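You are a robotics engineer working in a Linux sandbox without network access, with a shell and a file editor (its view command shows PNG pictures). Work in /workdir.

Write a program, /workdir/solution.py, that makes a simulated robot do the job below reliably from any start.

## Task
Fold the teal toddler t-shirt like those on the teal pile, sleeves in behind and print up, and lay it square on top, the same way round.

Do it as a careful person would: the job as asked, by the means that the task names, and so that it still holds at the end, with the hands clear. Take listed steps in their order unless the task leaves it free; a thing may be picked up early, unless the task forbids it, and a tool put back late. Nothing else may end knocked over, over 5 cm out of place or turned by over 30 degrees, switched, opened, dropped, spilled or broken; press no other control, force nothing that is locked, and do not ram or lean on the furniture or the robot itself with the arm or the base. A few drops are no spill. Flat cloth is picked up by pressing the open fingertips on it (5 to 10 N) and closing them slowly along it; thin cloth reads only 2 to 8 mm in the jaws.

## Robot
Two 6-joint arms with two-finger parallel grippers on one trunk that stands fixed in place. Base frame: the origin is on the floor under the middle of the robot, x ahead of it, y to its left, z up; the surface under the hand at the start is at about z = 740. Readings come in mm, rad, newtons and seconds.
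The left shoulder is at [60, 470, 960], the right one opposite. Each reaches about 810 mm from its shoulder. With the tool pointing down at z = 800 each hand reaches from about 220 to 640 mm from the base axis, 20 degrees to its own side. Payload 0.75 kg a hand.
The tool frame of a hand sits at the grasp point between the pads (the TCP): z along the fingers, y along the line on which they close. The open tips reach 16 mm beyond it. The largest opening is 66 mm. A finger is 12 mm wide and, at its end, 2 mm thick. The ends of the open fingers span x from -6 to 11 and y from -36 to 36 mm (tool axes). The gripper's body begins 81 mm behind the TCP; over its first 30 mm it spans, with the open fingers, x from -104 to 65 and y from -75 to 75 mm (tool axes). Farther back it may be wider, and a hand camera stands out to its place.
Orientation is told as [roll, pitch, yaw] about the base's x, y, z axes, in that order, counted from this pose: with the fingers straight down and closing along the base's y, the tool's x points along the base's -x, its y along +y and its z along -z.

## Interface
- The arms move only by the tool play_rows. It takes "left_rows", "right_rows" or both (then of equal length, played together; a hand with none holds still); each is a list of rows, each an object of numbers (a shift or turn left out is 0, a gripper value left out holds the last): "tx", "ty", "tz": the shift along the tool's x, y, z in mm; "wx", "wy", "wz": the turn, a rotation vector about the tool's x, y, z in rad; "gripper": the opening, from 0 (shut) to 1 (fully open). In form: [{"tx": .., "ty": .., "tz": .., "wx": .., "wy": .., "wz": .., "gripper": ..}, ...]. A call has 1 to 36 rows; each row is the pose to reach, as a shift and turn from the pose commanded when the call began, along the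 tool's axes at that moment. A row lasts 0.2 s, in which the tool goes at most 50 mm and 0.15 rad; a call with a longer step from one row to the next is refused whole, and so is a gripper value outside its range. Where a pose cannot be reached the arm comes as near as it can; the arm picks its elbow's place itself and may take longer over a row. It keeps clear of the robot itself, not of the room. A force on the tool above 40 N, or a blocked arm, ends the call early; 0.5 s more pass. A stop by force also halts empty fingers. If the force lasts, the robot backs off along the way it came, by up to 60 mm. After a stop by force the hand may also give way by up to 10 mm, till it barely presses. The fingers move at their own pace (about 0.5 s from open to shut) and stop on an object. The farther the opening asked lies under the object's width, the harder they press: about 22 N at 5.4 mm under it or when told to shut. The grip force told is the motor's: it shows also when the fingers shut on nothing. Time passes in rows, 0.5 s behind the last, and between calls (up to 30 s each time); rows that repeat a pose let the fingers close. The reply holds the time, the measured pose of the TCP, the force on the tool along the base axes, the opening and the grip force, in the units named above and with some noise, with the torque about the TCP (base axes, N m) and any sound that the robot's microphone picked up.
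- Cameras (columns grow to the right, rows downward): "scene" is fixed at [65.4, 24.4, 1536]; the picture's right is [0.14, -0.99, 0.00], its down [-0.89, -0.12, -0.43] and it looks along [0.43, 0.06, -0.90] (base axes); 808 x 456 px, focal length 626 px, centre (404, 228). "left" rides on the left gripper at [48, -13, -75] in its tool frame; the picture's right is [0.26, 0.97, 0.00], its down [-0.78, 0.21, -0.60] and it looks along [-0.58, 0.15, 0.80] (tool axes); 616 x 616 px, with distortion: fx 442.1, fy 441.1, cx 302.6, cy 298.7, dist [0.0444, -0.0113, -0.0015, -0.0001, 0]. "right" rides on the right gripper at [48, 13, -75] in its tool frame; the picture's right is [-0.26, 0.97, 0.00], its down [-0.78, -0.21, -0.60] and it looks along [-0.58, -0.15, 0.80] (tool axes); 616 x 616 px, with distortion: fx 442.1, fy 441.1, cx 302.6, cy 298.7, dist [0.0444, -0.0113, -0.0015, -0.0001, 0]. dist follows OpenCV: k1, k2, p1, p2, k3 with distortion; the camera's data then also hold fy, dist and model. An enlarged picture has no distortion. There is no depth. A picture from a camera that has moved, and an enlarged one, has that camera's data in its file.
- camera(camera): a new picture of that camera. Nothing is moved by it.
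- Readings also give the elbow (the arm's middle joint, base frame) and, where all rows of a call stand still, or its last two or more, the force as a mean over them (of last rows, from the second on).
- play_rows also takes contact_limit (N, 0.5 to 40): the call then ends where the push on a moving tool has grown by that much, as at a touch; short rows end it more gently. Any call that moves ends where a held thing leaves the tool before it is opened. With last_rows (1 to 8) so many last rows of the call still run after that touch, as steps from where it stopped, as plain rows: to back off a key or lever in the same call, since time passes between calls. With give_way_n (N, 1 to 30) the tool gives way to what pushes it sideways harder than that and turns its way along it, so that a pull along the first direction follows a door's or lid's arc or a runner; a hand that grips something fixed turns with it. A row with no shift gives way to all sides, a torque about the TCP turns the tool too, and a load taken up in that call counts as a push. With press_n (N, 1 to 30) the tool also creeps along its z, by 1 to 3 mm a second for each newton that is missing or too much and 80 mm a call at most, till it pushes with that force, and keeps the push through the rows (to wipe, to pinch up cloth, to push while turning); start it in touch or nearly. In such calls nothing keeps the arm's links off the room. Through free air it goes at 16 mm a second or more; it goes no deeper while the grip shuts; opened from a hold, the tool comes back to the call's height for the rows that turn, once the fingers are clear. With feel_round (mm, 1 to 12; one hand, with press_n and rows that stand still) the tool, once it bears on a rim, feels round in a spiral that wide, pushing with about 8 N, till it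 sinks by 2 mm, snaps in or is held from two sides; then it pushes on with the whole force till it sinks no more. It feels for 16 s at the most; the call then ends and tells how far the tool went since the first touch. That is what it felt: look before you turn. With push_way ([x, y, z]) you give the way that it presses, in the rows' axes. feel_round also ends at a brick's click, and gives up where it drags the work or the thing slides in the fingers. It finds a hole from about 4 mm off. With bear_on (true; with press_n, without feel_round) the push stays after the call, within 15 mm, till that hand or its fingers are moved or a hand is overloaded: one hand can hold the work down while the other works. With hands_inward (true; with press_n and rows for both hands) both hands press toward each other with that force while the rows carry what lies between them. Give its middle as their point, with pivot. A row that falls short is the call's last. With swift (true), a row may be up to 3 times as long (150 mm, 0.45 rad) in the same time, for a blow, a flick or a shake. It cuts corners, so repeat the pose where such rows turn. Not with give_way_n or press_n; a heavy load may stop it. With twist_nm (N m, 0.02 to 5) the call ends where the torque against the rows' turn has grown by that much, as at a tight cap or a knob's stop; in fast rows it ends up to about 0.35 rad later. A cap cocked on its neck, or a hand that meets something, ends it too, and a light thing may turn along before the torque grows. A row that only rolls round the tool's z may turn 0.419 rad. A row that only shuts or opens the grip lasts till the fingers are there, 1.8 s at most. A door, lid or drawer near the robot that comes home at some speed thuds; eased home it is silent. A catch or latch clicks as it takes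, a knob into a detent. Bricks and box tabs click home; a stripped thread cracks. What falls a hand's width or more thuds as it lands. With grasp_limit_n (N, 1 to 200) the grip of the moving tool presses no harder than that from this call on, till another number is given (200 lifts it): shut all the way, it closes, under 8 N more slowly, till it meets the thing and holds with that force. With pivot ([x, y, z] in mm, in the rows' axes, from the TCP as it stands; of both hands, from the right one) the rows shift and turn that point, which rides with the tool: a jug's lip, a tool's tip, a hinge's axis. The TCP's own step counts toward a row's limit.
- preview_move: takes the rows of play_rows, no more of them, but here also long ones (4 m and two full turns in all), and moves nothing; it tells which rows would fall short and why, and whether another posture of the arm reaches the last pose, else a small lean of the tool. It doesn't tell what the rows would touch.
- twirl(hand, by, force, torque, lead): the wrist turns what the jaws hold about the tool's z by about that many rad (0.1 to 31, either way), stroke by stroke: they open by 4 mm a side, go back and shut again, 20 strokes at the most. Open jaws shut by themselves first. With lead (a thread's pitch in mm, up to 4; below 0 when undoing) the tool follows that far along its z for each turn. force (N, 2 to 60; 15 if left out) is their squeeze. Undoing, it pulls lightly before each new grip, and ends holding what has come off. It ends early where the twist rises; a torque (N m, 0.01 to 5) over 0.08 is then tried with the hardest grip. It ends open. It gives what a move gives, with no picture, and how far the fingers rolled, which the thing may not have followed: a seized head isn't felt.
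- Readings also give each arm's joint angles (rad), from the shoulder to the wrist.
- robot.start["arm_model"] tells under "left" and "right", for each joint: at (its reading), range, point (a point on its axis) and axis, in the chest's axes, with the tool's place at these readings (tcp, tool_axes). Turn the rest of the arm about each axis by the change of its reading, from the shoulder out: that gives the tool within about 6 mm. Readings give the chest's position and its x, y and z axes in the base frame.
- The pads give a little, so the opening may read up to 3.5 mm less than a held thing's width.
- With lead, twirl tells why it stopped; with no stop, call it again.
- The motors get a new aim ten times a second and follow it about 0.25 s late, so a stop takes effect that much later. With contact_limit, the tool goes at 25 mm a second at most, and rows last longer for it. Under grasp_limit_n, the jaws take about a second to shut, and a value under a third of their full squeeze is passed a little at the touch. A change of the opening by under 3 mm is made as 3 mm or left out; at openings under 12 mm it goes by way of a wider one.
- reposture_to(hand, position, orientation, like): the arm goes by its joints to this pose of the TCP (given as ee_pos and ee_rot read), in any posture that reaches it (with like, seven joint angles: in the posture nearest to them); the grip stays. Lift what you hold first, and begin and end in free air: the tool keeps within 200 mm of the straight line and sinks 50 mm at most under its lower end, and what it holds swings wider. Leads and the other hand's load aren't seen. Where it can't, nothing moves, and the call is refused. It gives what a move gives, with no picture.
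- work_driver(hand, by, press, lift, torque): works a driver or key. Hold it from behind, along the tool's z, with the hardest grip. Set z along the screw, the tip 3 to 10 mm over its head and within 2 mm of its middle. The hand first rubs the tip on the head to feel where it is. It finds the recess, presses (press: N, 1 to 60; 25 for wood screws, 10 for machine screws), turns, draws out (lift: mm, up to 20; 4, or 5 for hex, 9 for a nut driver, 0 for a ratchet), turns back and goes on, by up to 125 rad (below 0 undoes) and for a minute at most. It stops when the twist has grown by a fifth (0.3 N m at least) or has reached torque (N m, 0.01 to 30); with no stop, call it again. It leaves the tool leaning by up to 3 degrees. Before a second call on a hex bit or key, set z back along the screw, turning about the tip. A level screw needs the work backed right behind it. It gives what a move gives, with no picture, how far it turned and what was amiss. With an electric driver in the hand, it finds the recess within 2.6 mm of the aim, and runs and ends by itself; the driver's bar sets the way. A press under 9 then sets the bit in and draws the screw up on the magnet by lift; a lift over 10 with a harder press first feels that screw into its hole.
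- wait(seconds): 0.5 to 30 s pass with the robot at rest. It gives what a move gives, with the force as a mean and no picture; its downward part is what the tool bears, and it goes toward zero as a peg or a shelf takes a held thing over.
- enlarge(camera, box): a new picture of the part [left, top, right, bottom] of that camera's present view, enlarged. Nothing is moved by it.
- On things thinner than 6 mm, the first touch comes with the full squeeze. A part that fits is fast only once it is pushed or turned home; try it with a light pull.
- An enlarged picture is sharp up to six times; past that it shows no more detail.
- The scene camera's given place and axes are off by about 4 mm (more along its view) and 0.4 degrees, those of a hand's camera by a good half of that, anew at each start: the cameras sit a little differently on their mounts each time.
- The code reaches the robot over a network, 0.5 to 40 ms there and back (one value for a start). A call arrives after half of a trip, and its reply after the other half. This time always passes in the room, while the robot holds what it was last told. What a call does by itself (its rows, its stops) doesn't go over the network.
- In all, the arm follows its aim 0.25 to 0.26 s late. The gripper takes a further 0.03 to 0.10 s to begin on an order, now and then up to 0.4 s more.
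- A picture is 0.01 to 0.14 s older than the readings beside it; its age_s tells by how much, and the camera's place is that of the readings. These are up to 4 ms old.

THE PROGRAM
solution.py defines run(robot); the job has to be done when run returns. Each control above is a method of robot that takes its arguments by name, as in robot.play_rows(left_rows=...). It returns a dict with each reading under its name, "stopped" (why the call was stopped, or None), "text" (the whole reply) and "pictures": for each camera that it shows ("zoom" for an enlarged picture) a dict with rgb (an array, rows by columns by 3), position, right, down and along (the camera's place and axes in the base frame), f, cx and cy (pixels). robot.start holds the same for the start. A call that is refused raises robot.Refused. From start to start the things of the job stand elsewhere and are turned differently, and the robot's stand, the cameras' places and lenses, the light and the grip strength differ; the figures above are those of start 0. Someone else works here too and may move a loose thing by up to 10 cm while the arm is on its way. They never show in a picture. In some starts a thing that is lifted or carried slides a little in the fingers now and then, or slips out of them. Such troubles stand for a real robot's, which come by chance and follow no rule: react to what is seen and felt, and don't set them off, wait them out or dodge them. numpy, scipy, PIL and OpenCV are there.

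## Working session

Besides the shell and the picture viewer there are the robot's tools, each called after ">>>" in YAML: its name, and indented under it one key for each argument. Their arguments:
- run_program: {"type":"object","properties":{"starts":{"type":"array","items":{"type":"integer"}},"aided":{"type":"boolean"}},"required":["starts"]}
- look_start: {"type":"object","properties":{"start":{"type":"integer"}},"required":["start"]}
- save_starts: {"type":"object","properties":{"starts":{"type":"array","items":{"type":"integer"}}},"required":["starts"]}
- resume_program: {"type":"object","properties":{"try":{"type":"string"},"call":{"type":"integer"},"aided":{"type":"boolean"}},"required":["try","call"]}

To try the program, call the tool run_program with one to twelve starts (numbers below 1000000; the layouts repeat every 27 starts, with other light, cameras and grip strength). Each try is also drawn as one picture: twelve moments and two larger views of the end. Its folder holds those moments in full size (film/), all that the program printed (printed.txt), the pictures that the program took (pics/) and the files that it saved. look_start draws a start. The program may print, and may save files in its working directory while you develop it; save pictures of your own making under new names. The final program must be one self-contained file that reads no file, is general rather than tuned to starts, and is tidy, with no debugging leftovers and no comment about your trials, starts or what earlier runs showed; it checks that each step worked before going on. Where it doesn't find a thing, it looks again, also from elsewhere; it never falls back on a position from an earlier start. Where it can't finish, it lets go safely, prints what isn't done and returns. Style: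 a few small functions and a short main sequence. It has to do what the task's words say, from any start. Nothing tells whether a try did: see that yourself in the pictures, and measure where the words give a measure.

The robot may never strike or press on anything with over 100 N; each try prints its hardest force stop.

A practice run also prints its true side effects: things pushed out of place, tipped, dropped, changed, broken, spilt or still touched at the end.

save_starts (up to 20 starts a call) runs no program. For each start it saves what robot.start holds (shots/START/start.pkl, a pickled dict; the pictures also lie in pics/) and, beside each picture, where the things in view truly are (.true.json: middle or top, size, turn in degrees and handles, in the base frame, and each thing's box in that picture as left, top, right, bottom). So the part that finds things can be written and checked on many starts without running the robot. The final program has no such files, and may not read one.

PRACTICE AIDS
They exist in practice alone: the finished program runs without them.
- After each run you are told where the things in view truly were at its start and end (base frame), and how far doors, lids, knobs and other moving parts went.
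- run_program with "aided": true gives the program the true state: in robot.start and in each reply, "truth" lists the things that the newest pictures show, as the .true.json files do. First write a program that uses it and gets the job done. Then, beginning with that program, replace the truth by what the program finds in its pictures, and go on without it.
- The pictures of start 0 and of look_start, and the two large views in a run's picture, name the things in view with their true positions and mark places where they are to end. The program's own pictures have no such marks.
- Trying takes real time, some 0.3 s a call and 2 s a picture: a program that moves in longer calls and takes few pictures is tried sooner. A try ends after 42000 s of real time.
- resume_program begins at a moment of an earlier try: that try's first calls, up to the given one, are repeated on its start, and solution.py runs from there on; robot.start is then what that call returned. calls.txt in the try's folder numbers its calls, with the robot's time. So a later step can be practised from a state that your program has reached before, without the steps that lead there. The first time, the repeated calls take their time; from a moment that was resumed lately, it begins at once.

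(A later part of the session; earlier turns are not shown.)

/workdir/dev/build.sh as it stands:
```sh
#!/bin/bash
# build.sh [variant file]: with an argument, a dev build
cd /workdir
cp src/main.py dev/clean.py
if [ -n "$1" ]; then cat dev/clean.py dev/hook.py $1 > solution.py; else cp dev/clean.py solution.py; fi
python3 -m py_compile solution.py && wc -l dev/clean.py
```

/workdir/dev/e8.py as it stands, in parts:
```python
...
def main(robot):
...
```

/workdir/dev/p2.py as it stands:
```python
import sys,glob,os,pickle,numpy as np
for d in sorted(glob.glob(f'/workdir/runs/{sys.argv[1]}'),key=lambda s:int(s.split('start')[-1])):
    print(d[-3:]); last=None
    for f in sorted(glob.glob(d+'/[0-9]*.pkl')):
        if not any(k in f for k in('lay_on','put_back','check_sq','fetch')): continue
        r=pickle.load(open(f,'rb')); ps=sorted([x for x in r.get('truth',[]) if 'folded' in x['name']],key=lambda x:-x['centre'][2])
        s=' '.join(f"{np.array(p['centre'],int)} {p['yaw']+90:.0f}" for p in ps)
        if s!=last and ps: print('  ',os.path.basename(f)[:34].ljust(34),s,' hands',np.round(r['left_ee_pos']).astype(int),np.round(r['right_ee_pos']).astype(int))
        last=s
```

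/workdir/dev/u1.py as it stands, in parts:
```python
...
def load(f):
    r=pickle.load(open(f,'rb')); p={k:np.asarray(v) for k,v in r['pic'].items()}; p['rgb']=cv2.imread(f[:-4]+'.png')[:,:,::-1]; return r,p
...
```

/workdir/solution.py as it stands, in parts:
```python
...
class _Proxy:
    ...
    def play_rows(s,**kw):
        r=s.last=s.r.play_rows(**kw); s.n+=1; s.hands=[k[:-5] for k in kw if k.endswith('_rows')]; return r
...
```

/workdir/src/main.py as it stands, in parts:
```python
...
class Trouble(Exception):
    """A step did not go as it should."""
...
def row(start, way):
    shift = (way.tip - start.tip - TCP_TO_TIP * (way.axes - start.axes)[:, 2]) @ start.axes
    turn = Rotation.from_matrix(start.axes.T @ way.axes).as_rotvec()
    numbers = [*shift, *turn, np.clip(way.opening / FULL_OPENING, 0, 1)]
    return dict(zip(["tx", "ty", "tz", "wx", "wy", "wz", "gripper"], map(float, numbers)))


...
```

```bash
cd /workdir; sed -n 330,620p src/main.py
```

```text
        here, plan = {hand: self.aim[hand] for hand in paths}, []
        for ways in zip(*paths.values()):
            there = {}
            for hand, way in zip(paths, ways):
                way = Way(*(old if new is None else new for old, new in zip(here[hand], way)))
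                there[hand] = way._replace(axes=within_reach(hand, way.tip, way.axes))
            count = max(row_count(here[hand], there[hand]) for hand in paths)
            plan += [{hand: between(here[hand], there[hand], (k + 1) / count) for hand in paths} for k in range(count)]
            here = there
        for first in range(0, len(plan), MOST_ROWS):
            self.play(plan[first:first + MOST_ROWS])

    def play(self, plan):
        self.reading = self.robot.play_rows(**{hand + "_rows": [row(self.aim[hand], ways[hand]) for ways in plan]
                                               for hand in plan[0]})
        self.aim.update(plan[-1])
        if self.reading["stopped"] or "out of reach" in self.reading["text"]:
            self.aim.update({hand: self.felt(hand)._replace(opening=way.opening) for hand, way in plan[-1].items()})
            raise Trouble(self.reading["stopped"] or "a place is out of reach")

    def park(self, hands=SIDE):
        self.move({hand: [Way(np.array([340, 400 * SIDE[hand], 950]), downward(70 * SIDE[hand], 10), 40)]
                   for hand in hands})

    def let_go(self):
        """Set down whatever hangs from the hands, open them and take them out of the way."""
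        def path(aim):
            x, y, z = aim.tip
            low = np.clip(z, TABLE + 12, TABLE + PILE_HEIGHT + 20 if aim.opening < 1 else np.inf)
            return [Way(np.array([x, y, low]), step=20), Way(opening=30), Way(),
                    Way(np.array([x, y, max(low, TABLE + 150)]))]

        for _ in range(3):
            with suppress(Trouble):
                self.move({hand: path(aim) for hand, aim in self.aim.items()})
                return self.park()


# ---------------------------------------------------------------- looking

def look_down(arms, shape, expected, height):
    """A picture of the shape's place from the hand on its side."""
    spot = Frame(middle_of(shape, expected), (expected.yaw + 90) % 180 - 90)
    hand = "left" if spot.place[1] > 0 else "right"
    tip = spot.at(-30, 0, height)
    tip -= max(reach_of(hand, tip) - 600, 0) * heading(bearing(tip - SHOULDER[hand]))
    arms.move({hand: [Way(tip, downward(spot.yaw, 25), FULL_OPENING), Way()]})
    return arms.picture(hand)


def views(arms, shape, expected):
    """Pictures from above, then with the hands out of the way, then from a hand."""
    yield arms.picture("scene")
    arms.park()
    yield arms.picture("scene")
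    picture = look_down(arms, shape, expected, 150 if shape.printed else 300)
    arms.park()
    yield picture


def see(arms, shape, expected, reach=130, turn=32, otherwise=None):
    """Find the shape, or the other one if that fits clearly better."""
    for picture in views(arms, shape, expected):
        found = find(picture, shape, expected, reach, turn)
        other = otherwise and find(picture, otherwise, expected, reach, turn)
        if other and (not found or other.agreement > found.agreement + 0.015):
            return other
        if found:
            return found
    raise Trouble(f"the {shape.name} is not to be seen")


def in_front(frame):
    return frame.place[1] > -130


def spot_pile(arms, shape, expected=None):
    """The pile's frame, seen from above if it lies in front of the robot, or else closely by a hand."""
    def closely(frame):
        return find(look_down(arms, shape, frame, 150), shape, frame)

    found = expected and (in_front(expected) and find(arms.picture("scene"), shape, expected) or closely(expected))
    for place in (430, -400), (430, -540), (430, -260), (330, -400), (520, -400), (330, -60):
        if not found:
            found = find(look_down(arms, shape, Frame(place, 0), 290), shape, Frame(place, 0), 200, 48)
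            found = found and (closely(found.frame) or found)
    if not found:
        raise Trouble(f"the {shape.name} is not to be seen")
    return found.frame


def check_unmoved(arms, found):
    shape, frame = found.shape, found.frame
    plan = Plan(arms.picture("scene"), middle_of(shape, frame), 0.75 * size_of(shape), shape.heights, 2)
    seen, agreement = plan.match(frame, shape.outline * found.scale)
    if seen > 0.35 and agreement < found.agreement - 0.15:
        raise Trouble(f"the {shape.name} has been moved")


def print_top(picture, pile):
    """The (u, v) of the print's top on the full pile, or None if it is hidden."""
    points = Plan(picture, pile.place, 130, FULL_PILE.heights, 2).motif(pile)
    if len(points) < 400:
        return None
    top = np.percentile(points[:, 0], 98)
    return np.array([top, points[points[:, 0] > top - 25, 1].mean()])


# ---------------------------------------------------------------- handling cloth

Mark = namedtuple("Mark", "offset outward half_span")
Hold = namedtuple("Hold", "edge outward marks axes bite")
Grasp = namedtuple("Grasp", "middle offsets errors splay")
Stop = namedtuple("Stop", "middle height swing", defaults=(1,))

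OVERHANG = 8
CREEP, TAUT, SPREAD = 18, 4, 6
LIGHT_PRESS = 10, 17


def check_held(arms, hands, least):
    if min(arms.felt(hand).opening for hand in hands) < least:
        raise Trouble("the cloth is not in the fingers")


def give_of(hand, point):
    """How far under the table to aim for a light press: the arm is softer the farther it reaches."""
    return np.clip((reach_of(hand, point) - 250) / 20, 6, 13)


def square_marks(outward, flank):
    """Where to look for an edge, and for the next one round the corner that lies so far to its flank."""
    aside = flank / np.linalg.norm(flank)
    return Mark(flank - 24 * outward, aside, 18), Mark(-12 * aside, outward, 25)


def edge_shift(rim, hold):
    """The shift that takes both marks of a hold onto the cloth's edges, or None."""
    flank, front = hold.marks
    shift = flank.outward * (edge_offset(rim, hold.edge + flank.offset, *flank[1:]) or 0)
    offset = edge_offset(rim, hold.edge + shift + front.offset, *front[1:])
    along = np.cross(flank.outward, UP)
    return None if offset is None else shift + along * offset / (along @ front.outward)


def settled(rim, hold):
    shift = edge_shift(rim, hold)
    return hold if shift is None else hold._replace(edge=hold.edge + shift)


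def press_lightly(arms, hands):
    """Let hands that touch the table rise or sink till they press enough to take cloth, yet can slide."""
    for _ in range(4):
        amiss = [hand for hand in hands if not LIGHT_PRESS[0] < arms.pressing(hand) < LIGHT_PRESS[1]]
        rise = {hand: 0.3 * give_of(hand, arms.aim[hand].tip) * np.sign(arms.pressing(hand) - np.mean(LIGHT_PRESS))
                for hand in amiss}
        arms.move({hand: [Way(arms.aim[hand].tip + rise[hand] * UP), Way()] for hand in amiss})


def pinch(arms, found, holds):
    """Press the open fingers down astride an edge and draw the outer one in. Returns how far off each hand was.

    A hand that leans forward creeps back as it presses, so it is set down a little ahead.
    """
    heights = found.shape.heights
    hover = (10 + 2 * heights[1]) * UP
    spot = {hand: hold.edge + hold.outward * (OVERHANG - hold.bite) / 2 for hand, hold in holds.items()}
    arms.move({hand: [Way(spot[hand] + 70 * UP, hold.axes, hold.bite + OVERHANG), Way(spot[hand] + hover, step=25)]
               for hand, hold in holds.items()})
    check_unmoved(arms, found)
    errors = {}
    for hand, hold in holds.items():
        errors[hand] = edge_shift(Plan(arms.picture(hand), hold.edge, 90, heights, 1).rim(), hold)
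        if errors[hand] is None:
            raise Trouble("the cloth's edge is not where it was")
        spot[hand] += errors[hand] + (arms.lag(hand) - CREEP * hold.axes[2, 0] * hold.axes[:, 0]) * (1, 1, 0)
    arms.move({hand: [Way(tip + hover - 4 * UP), Way(tip - 0.8 * give_of(hand, tip) * UP, step=8), Way()]
               for hand, tip in spot.items()})
    press_lightly(arms, holds)
    arms.move({hand: [Way(arms.aim[hand].tip - hold.outward * (hold.bite + OVERHANG) / 2, opening=0, step=4.5), Way()]
               for hand, hold in holds.items()})
    check_held(arms, holds, 1)
    return errors


def facing_out(hand, tip, frame, splay):
    """A hand that leans away from the other one and closes along u, turned by the splay as far as its wrist can."""
    side, arm = SIDE[hand], bearing(tip - SHOULDER[hand])
    roll = min((side * (frame.yaw - arm) + 90 + splay) % 360, 167)
    return downward(arm + side * roll, 16 + abs(splay) / 4)


def take(arms, found, holds, splay):
    """Pinch with both hands, and note where they hold the cloth."""
    holds = {hand: settled(found.rim, hold) for hand, hold in holds.items()}
    grips = {hand: hold.edge - hold.bite * hold.outward for hand, hold in holds.items()}
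    middle = Frame(blend(*grips.values(), 0.5), found.frame.yaw)
    offsets = {hand: middle.local(grip) + (0, TAUT * SIDE[hand]) for hand, grip in grips.items()}
    return Grasp(middle, offsets, pinch(arms, found, holds), splay)


def carry(arms, grasp, stops):
    """Take the point between the hands from stop to stop. A swing from 1 to -1 mirrors the grasp, as a fold does."""
    def way(hand, stop):
        tip = stop.middle.at(*grasp.offsets[hand] * (stop.swing, 1), stop.height) + grasp.errors[hand]
        return Way(tip, facing_out(hand, tip, stop.middle, stop.swing * grasp.splay), step=18)

    arms.move({hand: [way(hand, stop) for stop in stops] for hand in SIDE})
    check_held(arms, SIDE, 0.3)


def release(arms, grasp, frame):
    """Open the fingers and draw them off the end that they held, toward the robot."""
    def path(hand):
        clear = arms.aim[hand].tip + 28 * frame.axis(SIDE[hand] * (180 - max(grasp.splay, 10)))
        return [Way(opening=arms.felt(hand).opening + 18), Way(clear, step=13), Way(clear + 65 * UP)]

    with suppress(Trouble):
        arms.move({hand: path(hand) for hand in SIDE})
    arms.let_go()


def slide(arms, found, goal, spots):
    """Press the cloth at one spot for each hand (u, v and the hand's yaw) and take it along the table."""
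    def way(hand, share, height=None, step=45):
        (u, v, yaw), frame = spots[hand], found.frame.toward(goal, share)
        offset = height * UP if height else SPREAD * frame.axis(yaw) - 0.85 * give_of(hand, frame.at(u, v)) * UP
        return Way(frame.at(u, v) + offset, downward(frame.yaw + yaw, 19), 50, step)

    travel = max(np.linalg.norm(way(hand, 1).tip - way(hand, 0).tip) for hand in spots)
    shares = np.linspace(0, 1, int(travel / 15 + abs(wrap(goal.yaw - found.frame.yaw)) / 15) + 2)[1:]
    arms.move({hand: [way(hand, 0, 90), way(hand, 0, 35, 30)] for hand in spots})
    check_unmoved(arms, found)
    arms.move({hand: [way(hand, 0, 8, 14), way(hand, 0, step=12), Way()] for hand in spots})
    arms.move({hand: [way(hand, share) for share in shares] + [way(hand, 1, 20, 15), way(hand, 1, 90)]
               for hand in spots})
    arms.park()


def bring(arms, shape, expected, goal, grip):
    """Slide the shirt to the goal, pressing it at grip (u, v) or as near to that as each hand reaches."""
    def spot(hand, side):
        u, v = grip[0], side * grip[1]
        while u > shape.outline[0, 0] + 30 and max(reach_of(hand, frame.at(u, v)) for frame in (found.frame, goal)) > 655:
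            u -= 10
        return u, v, side * 70

    for leeway in 12, 22, 26, 30:
        found = see(arms, shape, expected, size_of(shape) / 2 + 10, 40)
        if found.frame.close_to(goal, leeway, leeway / 3.5):
            return found.frame
        slide(arms, found, goal, {hand: spot(hand, side) for hand, side in SIDE.items()})
        expected = goal
    raise Trouble(f"the {shape.name} does not go where it is drawn")


# ---------------------------------------------------------------- moving the pile

SKIM = 4


def course_of(start, goal):
    """The quarter of the pile in which its goal lies, and by how much the way is off that."""
    course = bearing(start.toward(goal, 0.5).local(goal.place))
    return 90 * round(course / 90), (course + 45) % 90 - 45


def on_the_way(start, goal, share):
    """A pushed pile follows its own sides, so it is turned toward the goal first, and its right way round last."""
    most = np.linalg.norm(goal.place - start.place) / 14
    swerve = np.clip(1.5 * course_of(start, goal)[1], -most, most)
    return start.toward(goal, share).moved(0, 0, 4 * share * (1 - share) * swerve)


def skim(arms, hand, ways):
    """Take fingers that touch the table through these places, just over it.

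    On the table they jam, and too high over it they take only the top shirt. So their height is set right after
    each short stretch. They sink slowly, and rise whenever they touch the table again.
    """
    level = height = arms.height(hand) + SKIM
    arms.move({hand: [Way(arms.aim[hand].tip * (1, 1, 0) + (TABLE + height) * UP)]})
    for way in ways:
        arms.move({hand: [way._replace(tip=way.tip + height * UP)]})
        level = arms.height(hand) + SKIM if arms.pressing(hand) > 9 else level - 0.4
        height += 0.8 * (level - arms.height(hand))


def push_pile(arms, hand, start, goal, back):
    """Push the pile's foot with the open fingers, which lean back by the given angle."""
    side = course_of(start, goal)[0]
```

```bash
cd /workdir; sed -n 620,900p src/main.py
```

```text
    side = course_of(start, goal)[0]
    depth, run_up, least_x = (90, 54, 288) if side % 180 else (99, 26, 0)

    def way(share, gap, height=0, step=15):
        pile = on_the_way(start, goal, share)
        facing = pile.moved(0, 0, side)
        axes = lean(downward(facing.yaw if side % 180 else pile.yaw), facing.axis(180), back if side else 0)
        return Way(np.maximum(facing.at(-depth - gap, 0, height), (least_x, -np.inf, 0)), axes, FULL_OPENING, step)

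    ahead = Way(axes=downward(0))
    arms.move({hand: [ahead, way(0, run_up, 140, 45), way(0, run_up, 40, 30), way(0, run_up, -4, 11), Way()]})
    press_lightly(arms, [hand])
    if arms.height(hand) > 16:
        raise Trouble("the fingers have come down on the pile")
    shares = np.linspace(0, 1, int(np.linalg.norm(goal.place - start.place) / 28) + 2)
    skim(arms, hand, [way(0, gap) for gap in range(run_up - 18, 0, -18)] + [way(share, 0) for share in shares])
    arms.move({hand: [way(1, 25, 20), way(1, 30, 150, 40), ahead]})


class Pile:
    """The pile, and the place that it came from once it has been moved."""

    def __init__(self):
        self.frame, self.home, self.shape = None, None, PILE

    def spot(self, arms):
        self.frame = spot_pile(arms, self.shape, self.frame)

    def push(self, arms, goal, hand="right"):
        self.home = self.home or self.frame
        arms.park(SIDE.keys() - {hand})
        push_pile(arms, hand, self.frame, goal, 0 if self.shape is PILE else 22)
        self.frame = goal

    def make_room(self, arms, shape, frames):
        """Push the pile aside if it lies where this shape is to go."""
        sides = np.vstack(np.linspace(shape.outline, np.roll(shape.outline, 1, 0), 12))
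        taken = np.array([frame.at(u, v) for frame in frames for u, v in sides])
        for least in 42, 30:
            self.spot(arms)
            room = off_outline(self.frame.local(taken), PILE.outline).min()
            if room > least:
                break
            self.push(arms, self.frame.moved(0, room - 65))
        arms.park()

    def berth(self, point, distance):
        """The frame that the pile can be pushed to sideways so that this point lies at that distance along its u."""
        way = point - self.frame.place
        yaw = np.clip(bearing(way) - np.degrees(np.arccos(distance / np.linalg.norm(way))), -5, 15)
        return Frame(point, yaw).moved(-distance, 0)

    def fetch(self, arms, goal):
        """Push the pile sideways into the goal's line. How far along that line it ends doesn't matter."""
        for _ in range(3):
            self.spot(arms)
            self.push(arms, goal)
            arms.park()
            self.frame = see(arms, PILE, goal).frame
            goal = goal.moved(goal.local(self.frame.place)[0], 0)
            if self.frame.close_to(goal, 35, 18):
                return
        raise Trouble("the pile has not come within reach")

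    def put_back(self, arms):
        """The left hand begins, till the right one gets round the pile. Near the robot it is aimed a little wide."""
        self.spot(arms)
        if in_front(self.frame):
            y = self.frame.place[1]
            self.push(arms, on_the_way(self.frame, self.home, (y + 175) / (y - self.home.place[1])), "left")
            arms.park()
        for pushes_left in (3, 2, 1, 0):
            self.spot(arms)
            if self.frame.close_to(self.home, 32, 18):
                return
            if pushes_left:
                self.push(arms, Frame(self.home.place + (12 * (self.home.place[0] < 345), 0), self.home.yaw))
        raise Trouble("it does not go where it is pushed")


# ---------------------------------------------------------------- the steps

Flap = namedtuple("Flap", "edge slant flank landing")

CORNER = Flap((HEM + 25, 150), 0, -25, (HEM + 27, 41))
SLEEVE = Flap((-37, 199), 40, 30, (1, -19))
ARC = [(0, 12), (0.1, 25), (0.28, 37), (0.5, 42), (0.72, 38), (0.9, 26), (1, 15)]

SHOULDER_SPLAY = 42
LIFT = [(0, 12, 1), (-8, 55, 0.8), (-25, 115, 0.4), (-44, 150, 0)]
HEM_AFTER_LIFT, SHORT_OF_HEM = -262, -4
LAY_DOWN = [(0.25, 150), (0.4, 138), (0.55, 122), (0.8, 76), (0.94, 42), (1, 22)]

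FOLD_PLACE, FOLD_TO_PILE = np.array([486, -12]), 155
FOLD_BITE, TIPS_TO_PRINT = 32, 94
OVER_PILE = [(165, 87), (125, 105), (90, 135), (65, 130), (40, 100), (25, 63)]


def attempt(arms, step, *arguments):
    """Every step begins by looking, so one that goes wrong can be begun again."""
    for tries_left in (2, 1, 0):
        try:
            return step(arms, *arguments)
        except Trouble:
            if not tries_left:
                raise
            arms.let_go()


def centre(arms, pile):
    """Slide the open shirt in front of the robot, then draw it away by its shoulders, which takes out the slack."""
    shirt = see(arms, FLAT, Frame((520, 50), 0), 200, 40).frame
    near, far = Frame((min(shirt.place[0], 520), 0), 0), Frame((550, 0), 0)
    pile.make_room(arms, FLAT, [near, far])
    shirt = bring(arms, FLAT, shirt, near, (-80, 125))
    return bring(arms, FLAT, shirt, far, (15, 125))


def fold(arms, shirt, before, after, hand, flap):
    """Fold a flap in, again if need be, till the shirt has the shape that it should have after it."""
    found, reason = see(arms, before, shirt), "the fold has not stayed"
    for _ in range(4):
        try:
            fold_in(arms, found, hand, flap)
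            found = see(arms, after, found.frame, otherwise=before)
        except Trouble as trouble:
            reason = trouble
            arms.let_go()
            found = see(arms, before, found.frame, otherwise=after)
        if found.shape is after:
            return found.frame
    raise Trouble(reason)


def fold_in(arms, found, hand, flap):
    """Take a flap by its edge, which may slant toward the hem, and lay it over on the shirt's back."""
    side, shirt = SIDE[hand], found.frame
    outward, along = shirt.axis(side * (90 + flap.slant)), shirt.axis(side * flap.slant)
    edge, marks = shirt.at(*np.multiply(flap.edge, (1, side))), square_marks(outward, flap.flank * along)
    hold = settled(found.rim, Hold(edge, outward, marks, lean(downward(bearing(along)), outward, 3), 26))
    error = pinch(arms, found, {hand: hold})[hand]
    start = hold.edge - hold.bite * outward + error
    end = shirt.at(*np.multiply(flap.landing, (1, side))) + np.clip(error, -11, 11)
    arms.move({hand: [Way(blend(start, end, share) + height * UP,
                          downward(shirt.yaw + side * flap.slant * (1 - 2 * share)), 0, 25) for share, height in ARC]})
    check_held(arms, [hand], 0.3)
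    clear = end - 35 * shirt.axis(side * (90 - flap.slant)) + 15 * UP
    arms.move({hand: [Way(opening=22), Way(clear, step=15), Way(clear + 60 * UP)]})
    arms.park([hand])


def shoulder_hold(found, hand):
    """A hold on the slant across a shoulder corner, which takes the folded-in sleeve too."""
    side, strip = SIDE[hand], found.frame
    edge = strip.at(*found.scale * SIDE_IN[-1] * (1, side) - (4, 0))
    outward, aside = strip.axis(side * SHOULDER_SPLAY), strip.axis(side * 90)
    marks = Mark(-11 * strip.axis(), aside, 12), Mark(11 * strip.axis() - 14 * aside, strip.axis(side * 22), 11)
    return Hold(edge, outward, marks, lean(facing_out(hand, edge, strip, SHOULDER_SPLAY), outward, 7), 33)


def middle_of_hem(picture, expected):
    rim = Plan(picture, expected.place, 160, STRIP.heights, 2).rim()
    u = -(edge_offset(rim, expected.at(0, 0), expected.axis(180), 50) or 0)
    left, right = (edge_offset(rim, expected.at(u + 30, side * 84), expected.axis(side * 90), 25) or 0 for side in (1, -1))
    return expected.at(u, (left - right) / 2)


def fold_in_half(arms, strip):
    """Lift the shoulders, see where that has drawn the hem, and lay them on it. The print is then up."""
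    found = see(arms, STRIP, strip)
    grasp = take(arms, found, {hand: shoulder_hold(found, hand) for hand in SIDE}, SHOULDER_SPLAY)
    lift = [Stop(grasp.middle.moved(u, 0), height, swing) for u, height, swing in LIFT]
    carry(arms, grasp, lift)
    top = lift[-1].middle
    hem = middle_of_hem(arms.picture("scene"), top.moved(HEM_AFTER_LIFT, 0))
    end = Frame(hem, bearing(top.place - hem[:2])).moved(SHORT_OF_HEM, 0)
    carry(arms, grasp, [Stop(top.toward(end, share), height, -share) for share, height in LAY_DOWN])
    release(arms, grasp, end)
    return end.moved(60, 0, 180)


def turn_round(arms, bundle, goal):
    """Draw the folded shirt away from the robot and turn it on the table, half of the way at a stroke."""
    for _ in range(6):
        found = see(arms, BUNDLE, bundle, 200, 44)
        (x, _), yaw = found.frame.place, found.frame.yaw
        turn = (goal.yaw - yaw + 270) % 360 - 270
        if abs(turn) < 20:
            return found.frame
        share = 0 if x < 355 else 0.5 if abs(turn) > 110 else 1
        bundle = Frame(blend(found.frame.place, goal.place, max(share, 0.5)), yaw + share * turn)
        angle = 90 - share * turn / 2 - yaw
        u, v, _ = 66 * heading(angle)
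        slide(arms, found, bundle, {"left": (u, v, angle - 28), "right": (-u, -v, angle - 152)})
    raise Trouble("the shirt has not turned round")


def meet_pile(arms, bundle, pile):
    """Bring the folded shirt and the pile in line, the same way round, with the pile nearer to the robot."""
    reach = FOLD_TO_PILE - BUNDLE.outline[0, 0]
    berth = pile.berth(FOLD_PLACE, FOLD_TO_PILE)
    bundle = attempt(arms, turn_round, bundle, berth.moved(reach - 85, 0))
    bundle = attempt(arms, bring, BUNDLE, bundle, berth.moved(reach + 5, 0), (-5, 62))
    attempt(arms, pile.fetch, berth)
    if pile.frame.local(bundle.place)[0] < reach - 14:
        return attempt(arms, bring, BUNDLE, bundle, pile.frame.moved(reach + 5, 0), (-5, 62))
    return bundle


def fold_hold(found, hand):
    """A hold on the fold opposite the collar, a little way in from its corner."""
    side, bundle, back = SIDE[hand], found.frame, found.frame.axis(180)
    u, v = BUNDLE.outline[0] * found.scale
    edge = bundle.at(u, side * (v - 20))
    axes = lean(facing_out(hand, edge, bundle, 0), back, 8)
    return Hold(edge, back, square_marks(back, 20 * bundle.axis(side * 90)), axes, FOLD_BITE)


def lay_on_pile(arms, bundle, pile):
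    """Draw the shirt by its fold over the pile, so high that it doesn't drag on it. Its print tells where to stop."""
    pile.frame = see(arms, PILE, pile.frame).frame
    found = see(arms, BUNDLE, bundle)
    half_length = np.ptp(BUNDLE.outline[:, 0]) * found.scale[0] / 2
    grasp = take(arms, found, {hand: fold_hold(found, hand) for hand in SIDE}, 0)
    end, short = pile.frame.moved(FOLD_BITE - half_length, 0), OVER_PILE[-1][0]
    carry(arms, grasp, [Stop(grasp.middle, 15), Stop(grasp.middle.moved(-12, 0), 70)]
          + [Stop(end.moved(u, 0), height) for u, height in OVER_PILE])
    pile.shape = FULL_PILE
    top = print_top(arms.picture("scene"), pile.frame)
    if top is not None:
        end = end.moved(*np.clip((half_length - TIPS_TO_PRINT + short, 0) - top, -20, 20) * (0.9, 0.6))
    carry(arms, grasp, [Stop(end, PILE_HEIGHT + 18)])
    release(arms, grasp, end)


def check_square(arms, pile):
    outside = off_outline(pile.frame.local(see(arms, FULL_PILE, pile.frame).rim.points), FULL_PILE.outline)
    if np.sum((outside > 22) & (outside < 45)) > 5:
        raise Trouble("it sticks out over the pile's edge")


def fold_and_stack(arms, pile):
    arms.park()
    shirt = attempt(arms, centre, pile)
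    stages, flaps = [FLAT, *NARROWING, STRIP], [(hand, flap) for hand in SIDE for flap in (CORNER, SLEEVE)]
    for before, after, (hand, flap) in zip(stages, stages[1:], flaps):
        shirt = fold(arms, shirt, before, after, hand, flap)
    shirt = attempt(arms, bring, STRIP, shirt, Frame((495, 0), 0), (-215, 60))
    shirt = attempt(arms, fold_in_half, shirt)
    shirt = meet_pile(arms, shirt, pile)
    attempt(arms, lay_on_pile, shirt, pile)
    check_square(arms, pile)


def run(robot):
    arms, pile = Arms(robot), Pile()
    try:
        fold_and_stack(arms, pile)
    except Trouble as trouble:
        print("The shirt is not folded neatly on the pile:", trouble)
        arms.let_go()
    try:
        if pile.home:
            attempt(arms, pile.put_back)
    except Trouble as trouble:
        print("The pile is not back in its place:", trouble)
    arms.let_go()
```

```bash
cd /workdir; python3 dev/g.py 040 all '*check_square*,*put_back.spot*:-1' 8 240 170; python3 dev/fin.py '040*' check_square; python3 dev/p2.py '040*'; ls runs | tail -15; ls runs/040_start355
```

```text
040_start329
  162_s_check_square.see.pkl   pile [326.0, -44.0, 770.0] 21 | 170x192 yaw  -2 far -28 near  -1 L  -6 R  11 top 809 neck [87. -9.]
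040_start333
  186_s_check_square.see.pkl   pile [359.0, -40.0, 770.0] 12 | 180x179 yaw  -1 far -21 near   2 L  10 R -10 top 809 neck [79.  4.]
040_start334
  166_s_check_square.see.pkl   pile [336.0, -35.0, 770.0] 22 | 176x167 yaw   1 far -19 near  -4 L  -9 R   1 top 812 neck [87.  5.]
040_start352
  167_s_check_square.see.pkl   pile [328.0, 4.0, 770.0] 6 | 174x179 yaw   1 far -18 near  -7 L  -6 R   7 top 812 neck [94. -9.]
040_start353
  171_s_check_square.see.pkl   pile [351.0, -45.0, 750.0] 14 | 171x186 yaw  -2 far -21 near  -7 L   5 R  -1 top 813 neck [ 90. -10.]
040_start354
  183_s_check_square.see.pkl   pile [337.0, -11.0, 770.0] -1 | 175x188 yaw  -1 far -16 near  -8 L  -7 R   5 top 812 neck [ 89. -12.]
040_start355
  171_s_check_square.see.pkl   pile [328.0, -10.0, 770.0] 13 | 191x166 yaw   0 far  -2 near  -6 L  -7 R  -5 top 815 neck [ 75. -18.]
040_start357
  166_s_check_square.see.pkl   pile [332.0, -46.0, 770.0] 22 | 174x176 yaw  -0 far -18 near  -7 L  -2 R   2 top 812 neck [ 93. -11.]
040_start359
  165_s_check_square.see.pkl   pile [320.0, -26.0, 770.0] 14 | 170x175 yaw  -1 far -26 near  -3 L -11 R   4 top 811 neck [82. -9.]
040_start362
  162_s_check_square.see.pkl   pile [337.0, -40.0, 770.0] 26 | 176x169 yaw   1 far -19 near  -4 L  -7 R  -0 top 813 neck [ 82. -16.]
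040_start363
  191_s_check_square.see.pkl   pile [334.0, -19.0, 770.0] 13 | 184x161 yaw  -1 far  -4 near -11 L  -6 R -11 top 813 neck [ 82. -14.]
040_start364
  175_s_check_square.see.pkl   pile [353.0, -7.0, 770.0] 0 | 182x177 yaw  -0 far  -9 near  -8 L  -4 R   4 top 813 neck [83. -5.]
329
   117_r_fetch.spot.spot_pile.look_do [ 454 -429  770] 9 [ 459 -420  750] 6  hands [344 401 962] [ 428 -416  905]
   140_s_fetch.see.pkl                [326 -44 770] 21 [334 -50 750] 18  hands [342 402 964] [ 343 -400  961]
   181_r_put_back.spot.spot_pile.look [ 362 -171  770] 18 [ 370 -164  750] 18  hands [343 403 961] [ 342 -184  908]
   204_r_put_back.spot.spot_pile.look [ 472 -404  770] 8 [ 480 -399  750] 9  hands [342 403 963] [ 429 -418  906]
333
   131_r_fetch.spot.spot_pile.look_do [ 474 -419  770] 17 [ 477 -404  750] 15  hands [345 401 963] [ 451 -434  903]
   155_s_fetch.see.pkl                [359 -40 770] 12 [368 -43 750] 11  hands [343 402 964] [ 342 -401  960]
   179_s_lay_on_pile.pkl              [359 -40 770] 12  hands [308  28 822] [ 343 -126  827]
   207_r_put_back.spot.spot_pile.look [ 406 -171  770] 17 [ 411 -162  750] 14  hands [342 402 966] [ 372 -183  907]
   226_r_put_back.spot.spot_pile.look [ 466 -388  770] 18 [ 468 -377  750] 15  hands [340 403 967] [ 440 -396  905]
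334
   120_r_fetch.spot.spot_pile.look_do [ 440 -382  770] 16 [ 443 -372  750] 14  hands [342 402 961] [ 403 -378  905]
   142_s_fetch.see.pkl                [337 -35 770] 22 [347 -42 750] 18  hands [340 403 963] [ 341 -399  964]
   166_s_check_square.see.pkl         [336 -35 770] 22 [347 -42 750] 18  hands [338 401 964] [ 339 -400  960]
   186_r_put_back.spot.spot_pile.look [ 387 -170  770] 20 [ 392 -165  750] 17  hands [341 400 962] [ 350 -180  907]
   205_r_put_back.spot.spot_pile.look [ 449 -355  770] 18 [ 454 -351  750] 15  hands [340 400 963] [ 405 -377  906]
352
   118_r_fetch.spot.spot_pile.look_do [ 320 -409  770] -4 [ 325 -404  750] -6  hands [343 401 965] [ 300 -405  908]
   144_s_fetch.see.pkl                [329   4 770] 6 [335  -6 750] 3  hands [340 402 965] [ 342 -401  962]
   160_s_lay_on_pile.pkl              [328   4 770] 6 [335  -6 750] 3  hands [284  72 827] [295 -89 826]
   167_s_check_square.see.pkl         [328   4 770] 6  hands [337 402 966] [ 340 -400  962]
   188_r_put_back.spot.spot_pile.look [ 318 -170  770] -5  hands [345 402 963] [ 304 -176  907]
   209_r_put_back.spot.spot_pile.look [ 343 -407  770] -7 [ 349 -410  750] -7  hands [343 402 964] [ 308 -406  905]
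353
   122_r_fetch.spot.spot_pile.look_do [ 424 -363  770] 11 [ 429 -354  750] 8  hands [342 400 963] [ 398 -379  905]
   143_s_fetch.see.pkl                [344 -41 770] 15 [351 -45 750] 14  hands [340 400 964] [ 343 -399  962]
   171_s_check_square.see.pkl         [351 -45 750] 14  hands [339 400 959] [ 337 -400  959]
   189_r_put_back.spot.spot_pile.look [ 371 -173  770] 12 [ 379 -169  750] 12  hands [344 402 963] [ 356 -181  907]
   208_r_put_back.spot.spot_pile.look [ 407 -375  770] 7 [ 415 -369  750] 7  hands [343 403 964] [ 398 -377  905]
354
   125_r_fetch.spot.spot_pile.look_do [ 339 -520  770] 29 [ 339 -513  750] 27  hands [341 401 962] [ 323 -548  905]
   155_s_fetch.see.pkl                [337 -11 770] -1 [339 -20 750] -1  hands [340 402 964] [ 344 -401  959]
   204_r_put_back.spot.spot_pile.look [ 343 -175  770] -9 [ 342 -178  750] -10  hands [341 398 964] [ 322 -171  906]
   229_r_put_back.spot.spot_pile.look [ 353 -545  770] 24 [ 353 -543  750] 24  hands [339 398 965] [ 335 -548  905]
355
   125_r_fetch.spot.spot_pile.look_do [ 357 -430  770] -2 [ 363 -425  750] -5  hands [343 400 963] [ 330 -420  905]
   149_s_fetch.see.pkl                [328 -10 770] 13 [335 -19 750] 9  hands [341 401 963] [ 343 -402  962]
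   171_s_check_square.see.pkl         [328 -10 770] 13  hands [339 402 963] [ 338 -402  958]
   192_r_put_back.spot.spot_pile.look [ 336 -176  770] 3 [ 344 -177  750] 2  hands [340 401 963] [ 319 -177  908]
   214_r_put_back.spot.spot_pile.look [ 375 -424  770] -5 [ 381 -427  750] -5  hands [339 401 964] [ 332 -421  905]
357
   119_r_fetch.spot.spot_pile.look_do [ 439 -407  770] 28 [ 440 -399  750] 26  hands [343 402 962] [ 418 -416  906]
   143_s_fetch.see.pkl                [332 -46 770] 22 [340 -51 750] 20  hands [341 402 963] [ 344 -400  964]
   166_s_check_square.see.pkl         [332 -46 770] 22  hands [338 400 963] [ 339 -400  959]
   185_r_put_back.spot.spot_pile.look [ 380 -174  770] 19  hands [342 403 961] [ 344 -182  907]
   206_r_put_back.spot.spot_pile.look [ 447 -396  770] 28 [ 449 -395  750] 26  hands [340 404 962] [ 418 -416  906]
359
   119_r_fetch.spot.spot_pile.look_do [ 369 -359  770] 4 [ 374 -353  750] 1  hands [341 401 960] [ 342 -368  906]
   142_s_fetch.see.pkl                [320 -26 770] 14 [328 -33 750] 11  hands [340 401 962] [ 344 -400  960]
   165_s_check_square.see.pkl         [320 -26 770] 14  hands [339 399 965] [ 338 -400  961]
   185_r_put_back.spot.spot_pile.look [ 344 -175  770] 9  hands [341 402 961] [ 319 -180  908]
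   204_r_put_back.spot.spot_pile.look [ 382 -364  770] 2 [ 388 -365  750] 2  hands [340 402 962] [ 343 -368  906]
362
   117_r_fetch.spot.spot_pile.look_do [ 446 -387  770] -6 [ 451 -383  750] -9  hands [340 401 962] [ 419 -377  907]
   140_s_fetch.see.pkl                [337 -40 770] 26 [346 -47 750] 22  hands [339 402 964] [ 343 -399  963]
   162_s_check_square.see.pkl         [337 -40 770] 26  hands [339 400 958] [ 340 -401  959]
   181_r_put_back.spot.spot_pile.look [ 381 -172  770] 27 [ 388 -169  750] 25  hands [341 404 965] [ 353 -187  907]
   201_r_put_back.spot.spot_pile.look [ 475 -384  770] -3 [ 482 -386  750] -3  hands [341 404 966] [ 420 -381  907]
363
   122_r_fetch.spot.spot_pile.look_do [ 394 -474  770] -3 [ 399 -470  750] -5  hands [342 401 963] [ 364 -465  905]
   147_s_fetch.see.pkl                [334 -19 770] 13 [341 -26 750] 11  hands [340 402 963] [ 344 -400  962]
   211_r_put_back.spot.spot_pile.look [ 344 -177  770] 4 [ 352 -174  750] 5  hands [342 402 963] [ 335 -181  905]
   233_r_put_back.spot.spot_pile.look [ 403 -465  770] -5 [ 410 -466  750] -4  hands [341 403 964] [ 365 -466  906]
364
   120_r_fetch.spot.spot_pile.look_do [ 333 -415  770] 15 [ 336 -405  750] 13  hands [342 402 962] [ 312 -430  909]
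   145_s_fetch.see.pkl                [353  -7 770] 0 [356 -17 750] -1  hands [340 403 963] [ 342 -402  962]
   175_s_check_square.see.pkl         [353  -7 770] 0  hands [338 402 958] [ 338 -400  961]
   195_r_put_back.spot.spot_pile.look [ 348 -169  770] -11  hands [342 402 959] [ 322 -173  908]
   216_r_put_back.spot.spot_pile.look [ 331 -422  770] 12 [ 331 -418  750] 11  hands [341 402 961] [ 324 -429  908]
039_start337
039_start351
039_start358
040_start329
040_start333
040_start334
040_start352
040_start353
040_start354
040_start355
040_start357
040_start359
040_start362
040_start363
040_start364
002_s_centre.see.pkl
002_s_centre.see.png
004_r_centre.make_room.spot.spot_pile.look_down.pkl
004_r_centre.make_room.spot.spot_pile.look_down.png
006_r_centre.make_room.spot.spot_pile.look_down.pkl
006_r_centre.make_room.spot.spot_pile.look_down.png
008_s_centre.bring.see.pkl
008_s_centre.bring.see.png
010_s_centre.bring.slide.check_unmoved.pkl
010_s_centre.bring.slide.check_unmoved.png
014_s_centre.bring.see.pkl
014_s_centre.bring.see.png
015_s_centre.bring.see.pkl
015_s_centre.bring.see.png
017_s_centre.bring.slide.check_unmoved.pkl
017_s_centre.bring.slide.check_unmoved.png
021_s_centre.bring.see.pkl
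021_s_centre.bring.see.png
022_s_see.pkl
022_s_see.png
024_s_fold_in.pinch.check_unmoved.pkl
024_s_fold_in.pinch.check_unmoved.png
025_l_fold_in.pinch.pkl
025_l_fold_in.pinch.png
031_s_see.pkl
031_s_see.png
032_s_see.pkl
032_s_see.png
034_s_fold_in.pinch.check_unmoved.pkl
034_s_fold_in.pinch.check_unmoved.png
035_l_fold_in.pinch.pkl
035_l_fold_in.pinch.png
040_s_see.pkl
040_s_see.png
042_s_fold_in.pinch.check_unmoved.pkl
042_s_fold_in.pinch.check_unmoved.png
043_l_fold_in.pinch.pkl
043_l_fold_in.pinch.png
049_s_see.pkl
049_s_see.png
050_s_see.pkl
050_s_see.png
052_s_fold_in.pinch.check_unmoved.pkl
052_s_fold_in.pinch.check_unmoved.png
053_r_fold_in.pinch.pkl
053_r_fold_in.pinch.png
059_s_see.pkl
059_s_see.png
060_s_see.pkl
060_s_see.png
062_s_fold_in.pinch.check_unmoved.pkl
062_s_fold_in.pinch.check_unmoved.png
063_r_fold_in.pinch.pkl
063_r_fold_in.pinch.png
069_s_see.pkl
069_s_see.png
071_s_bring.see.pkl
071_s_bring.see.png
073_s_bring.slide.check_unmoved.pkl
073_s_bring.slide.check_unmoved.png
077_s_bring.see.pkl
077_s_bring.see.png
078_s_fold_in_half.see.pkl
078_s_fold_in_half.see.png
080_s_fold_in_half.pinch.check_unmoved.pkl
080_s_fold_in_half.pinch.check_unmoved.png
081_l_fold_in_half.pinch.pkl
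081_l_fold_in_half.pinch.png
082_r_fold_in_half.pinch.pkl
082_r_fold_in_half.pinch.png
086_l_snap.fold_in_half.pinch.pkl
086_l_snap.fold_in_half.pinch.png
087_r_snap.fold_in_half.pinch.pkl
087_r_snap.fold_in_half.pinch.png
089_s_fold_in_half.pkl
089_s_fold_in_half.png
091_s_snap.fold_in_half.mid.pkl
091_s_snap.fold_in_half.mid.png
093_s_snap.fold_in_half.end.pkl
093_s_snap.fold_in_half.end.png
098_s_turn_round.see.pkl
098_s_turn_round.see.png
100_s_turn_round.slide.check_unmoved.pkl
100_s_turn_round.slide.check_unmoved.png
104_s_turn_round.see.pkl
104_s_turn_round.see.png
106_s_turn_round.slide.check_unmoved.pkl
106_s_turn_round.slide.check_unmoved.png
110_s_turn_round.see.pkl
110_s_turn_round.see.png
112_s_turn_round.slide.check_unmoved.pkl
112_s_turn_round.slide.check_unmoved.png
116_s_turn_round.see.pkl
116_s_turn_round.see.png
117_s_bring.see.pkl
117_s_bring.see.png
119_s_bring.slide.check_unmoved.pkl
119_s_bring.slide.check_unmoved.png
123_s_bring.see.pkl
123_s_bring.see.png
125_r_fetch.spot.spot_pile.look_down.pkl
125_r_fetch.spot.spot_pile.look_down.png
149_s_fetch.see.pkl
149_s_fetch.see.png
151_s_lay_on_pile.see.pkl
151_s_lay_on_pile.see.png
152_s_lay_on_pile.see.pkl
152_s_lay_on_pile.see.png
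154_s_lay_on_pile.pinch.check_unmoved.pkl
154_s_lay_on_pile.pinch.check_unmoved.png
155_l_lay_on_pile.pinch.pkl
155_l_lay_on_pile.pinch.png
156_r_lay_on_pile.pinch.pkl
156_r_lay_on_pile.pinch.png
159_l_snap.lay_on_pile.pinch.pkl
159_l_snap.lay_on_pile.pinch.png
160_r_snap.lay_on_pile.pinch.pkl
160_r_snap.lay_on_pile.pinch.png
162_s_snap.lay_on_pile.mid.pkl
162_s_snap.lay_on_pile.mid.png
164_s_lay_on_pile.pkl
164_s_lay_on_pile.png
166_s_snap.lay_on_pile.end.pkl
166_s_snap.lay_on_pile.end.png
171_s_check_square.see.pkl
171_s_check_square.see.png
172_s_put_back.spot.spot_pile.pkl
172_s_put_back.spot.spot_pile.png
189_s_snap.after_push.pkl
189_s_snap.after_push.png
192_r_put_back.spot.spot_pile.look_down.pkl
192_r_put_back.spot.spot_pile.look_down.png
212_s_snap.after_push.pkl
212_s_snap.after_push.png
214_r_put_back.spot.spot_pile.look_down.pkl
214_r_put_back.spot.spot_pile.look_down.png
calls.txt
film
film.png
fold_in_half.pkl
fold_in_half.png
lay_on_pile.pkl
lay_on_pile.png
log.txt
meet_pile.pkl
meet_pile.png
pics
printed.txt
solution.py
strip.pkl
strip.png
```

View /workdir/m.png

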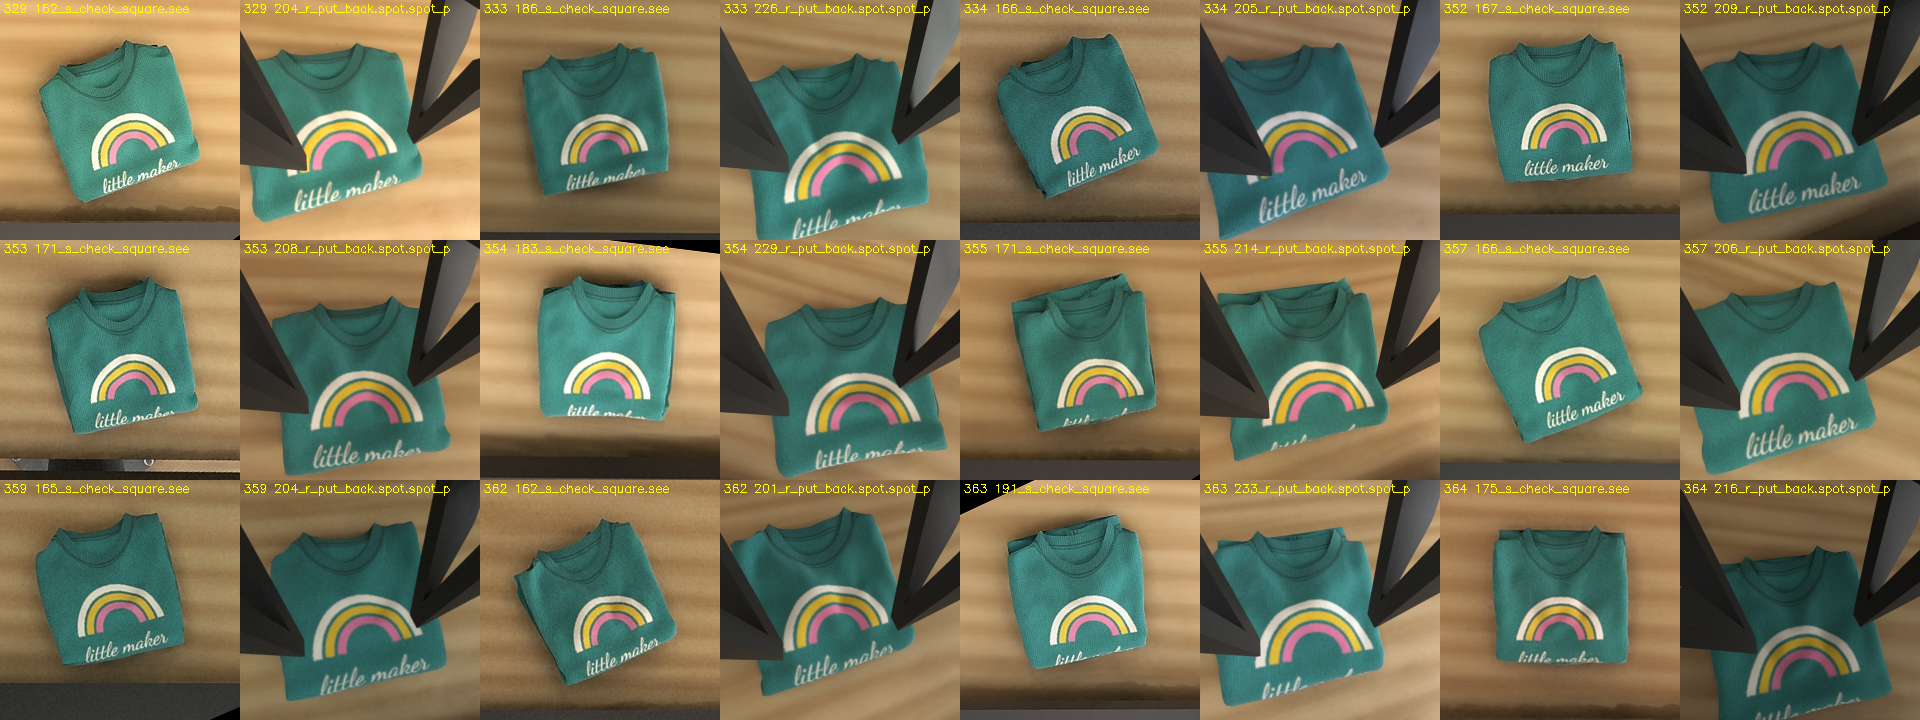

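```bash
cd /workdir; cat dev/fin.py; python3 - <<'E'
import pickle,glob,json
p=pickle.load(open(glob.glob('runs/040_start329/162_s_check*.pkl')[0],'rb'))
print(type(p), p.keys() if hasattr(p,'keys') else len(p))
for k in p:
    if 'truth' in k: print(json.dumps(p[k],indent=0,default=str)[:3000].replace('\n',' '))
E
cat shots/0/*scene*.true.json 2>/dev/null | head -120; ls shots | head -40; ls shots/0
```

```text
"""fin.py RUNGLOB: the shirt's true box in the true frame of the pile's top shirt, when held / let go / at the end"""
import sys,glob,os,pickle,numpy as np
def loc(P,tp):
    a=np.radians(tp['yaw']+90); R=np.array([[np.cos(a),np.sin(a)],[-np.sin(a),np.cos(a)]]); return (np.array(P)[...,:2]-np.array(tp['centre'][:2]))@R.T
def box(s,tp):
    c=loc(s['corners'],tp); c=c[np.argsort(-c[:,0])]; far=c[:2][np.argsort(-c[:2,1])]; near=c[2:][np.argsort(-c[2:,1])]
    L=np.linalg.norm(far-near,axis=1).mean(); W=np.linalg.norm(far[0]-far[1]); d=(far-near).mean(0)
    return f"{L:.0f}x{W:.0f} yaw {np.degrees(np.arctan2(d[1],d[0])):3.0f} far {far[:,0].mean()-99.5:3.0f} near {-near[:,0].mean()-99.5:3.0f} L {(far[0,1]+near[0,1])/2-90:3.0f} R {-(far[1,1]+near[1,1])/2-90:3.0f} top {s['top_z']:.0f} neck {loc(s['neck'],tp).round()}"
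for d in sorted(glob.glob(f'/workdir/runs/{sys.argv[1]}'),key=lambda s:int(s.split('start')[-1])):
    fs=sorted(glob.glob(d+'/[0-9]*.pkl')); out=[]; tp=None; first=None
    for f in fs:
        r=pickle.load(open(f,'rb')); T=r.get('truth',[]); ps=[x for x in T if 'folded' in x['name']]; ss=[x for x in T if 'neck' in x]
        if ps: tp=max(ps,key=lambda x:x['centre'][2])
        if ss and ss[0]['centre'][2]>780 and ss[0]['top_z']<840 and ps:
            if any(k in f for k in sys.argv[2:]): out.append(f"  {os.path.basename(f)[:28]:28} pile {tp['centre']} {tp['yaw']+90:.0f} | {box(ss[0],tp)}")
    print(d.split('/')[-1]); print('\n'.join(out))
<class 'dict'> dict_keys(['stopped', 'text', 'clock', 'left_ee_pos', 'left_ee_rot', 'left_contact_force', 'left_ft_torque', 'left_finger_gap', 'left_gripper_force', 'left_joint angles', 'left_elbow', 'right_ee_pos', 'right_ee_rot', 'right_contact_force', 'right_ft_torque', 'right_finger_gap', 'right_gripper_force', 'right_joint angles', 'right_elbow', "left joints allow a turn about the tool's z of", "right joints allow a turn about the tool's z of", 'chest position', 'chest axes', 'truth', 'taken', 'cam', 'pic'])
[ { "name": "teal toddler t-shirt", "centre": [ 317.0, -56.0, 792.0 ], "corners": [ [ 205.0, -2.0, 797.0 ], [ 267.0, -168.0, 787.0 ], [ 428.0, -119.0, 794.0 ], [ 365.0, 62.0, 793.0 ] ], "top_z": 809.0, "own_corners": [ [ 380.0, 2.0, 789.0 ], [ 404.0, -62.0, 789.0 ], [ 339.0, -66.0, 785.0 ], [ 295.0, -42.0, 785.0 ] ], "lies_open": 0.31, "neck": [ 410.0, -21.0, 784.0 ] }, { "name": "folded teal t-shirt", "centre": [ 326.0, -44.0, 770.0 ], "size": [ 180.0, 199.0, 20.0 ], "yaw": -69.0, "tilt": 0, "foot_top_z": [ 760.0, 781.0 ] }, { "name": "folded teal t-shirt", "centre": [ 334.0, -50.0, 750.0 ], "size": [ 180.0, 199.0, 20.0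 ], "yaw": -72.0, "tilt": 0, "foot_top_z": [ 737.0, 762.0 ] } ]
0
1
10
108
11
12
13
2
27
28
29
3
30
31
32
33
34
35
36
37
38
39
4
5
54
55
56
57
58
59
6
60
61
62
63
64
65
66
7
8
pics
start.pkl
```

```bash
cd /workdir; cat dev/ed.py; python3 - <<'E'
s=open('src/main.py').read()
old='''        self.reading = self.robot.play_rows(**{hand + "_rows": [row(self.aim[hand], ways[hand]) for ways in plan]
                                               for hand in plan[0]})
        self.aim.update(plan[-1])
'''
new='''        rows = {hand + "_rows": [row(self.aim[hand], ways[hand]) for ways in plan] for hand in plan[0]}
        try:
            self.reading = self.robot.play_rows(**rows)
        except self.robot.Refused as refusal:
            raise Trouble(refusal) from None
        self.aim.update(plan[-1])
'''
assert s.count(old)==1
open('src/main.py','w').write(s.replace(old,new))
E
dev/build.sh; grep -n "Refused" dev/*.py | grep -v main_0 | head; awk 'length>120' solution.py; python3 -m pyflakes solution.py 2>&1 | head; grep -n "truth\|open(\|pickle\|print(" solution.py
```

```text
class Ed:
    def __init__(s,p='/workdir/src/main.py'): s.p=p; s.s=open(p).read()
    def rep(s,a,b):
        assert a in s.s,a
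        s.s=s.s.replace(a,b)
    def span(s,a,b,new):
        i=s.s.index(a); s.s=s.s[:i]+new+s.s[s.s.index(b,i+1):]
    def save(s): open(s.p,'w').write(s.s)
889 dev/clean.py
dev/clean.py:346:        except self.robot.Refused as refusal:
dev/dry2.py:15:    Refused=KeyError
dev/hook.py:15:    def __init__(s,r): s.r=r; s.start=r.start; s.Refused=r.Refused; s.n=0; s.last=r.start; s.arms=None
        cells, cloth, bare = self.grid[::3, ::3].reshape(-1, 3), self.cloth[::3, ::3].ravel(), self.bare[::3, ::3].ravel()
        while u > shape.outline[0, 0] + 30 and max(reach_of(hand, frame.at(u, v)) for frame in (found.frame, goal)) > 655:
    left, right = (edge_offset(rim, expected.at(u + 30, side * 84), expected.axis(side * 90), 25) or 0 for side in (1, -1))
python3.13: No module named pyflakes
882:        print("The shirt is not folded neatly on the pile:", trouble)
888:        print("The pile is not back in its place:", trouble)
```

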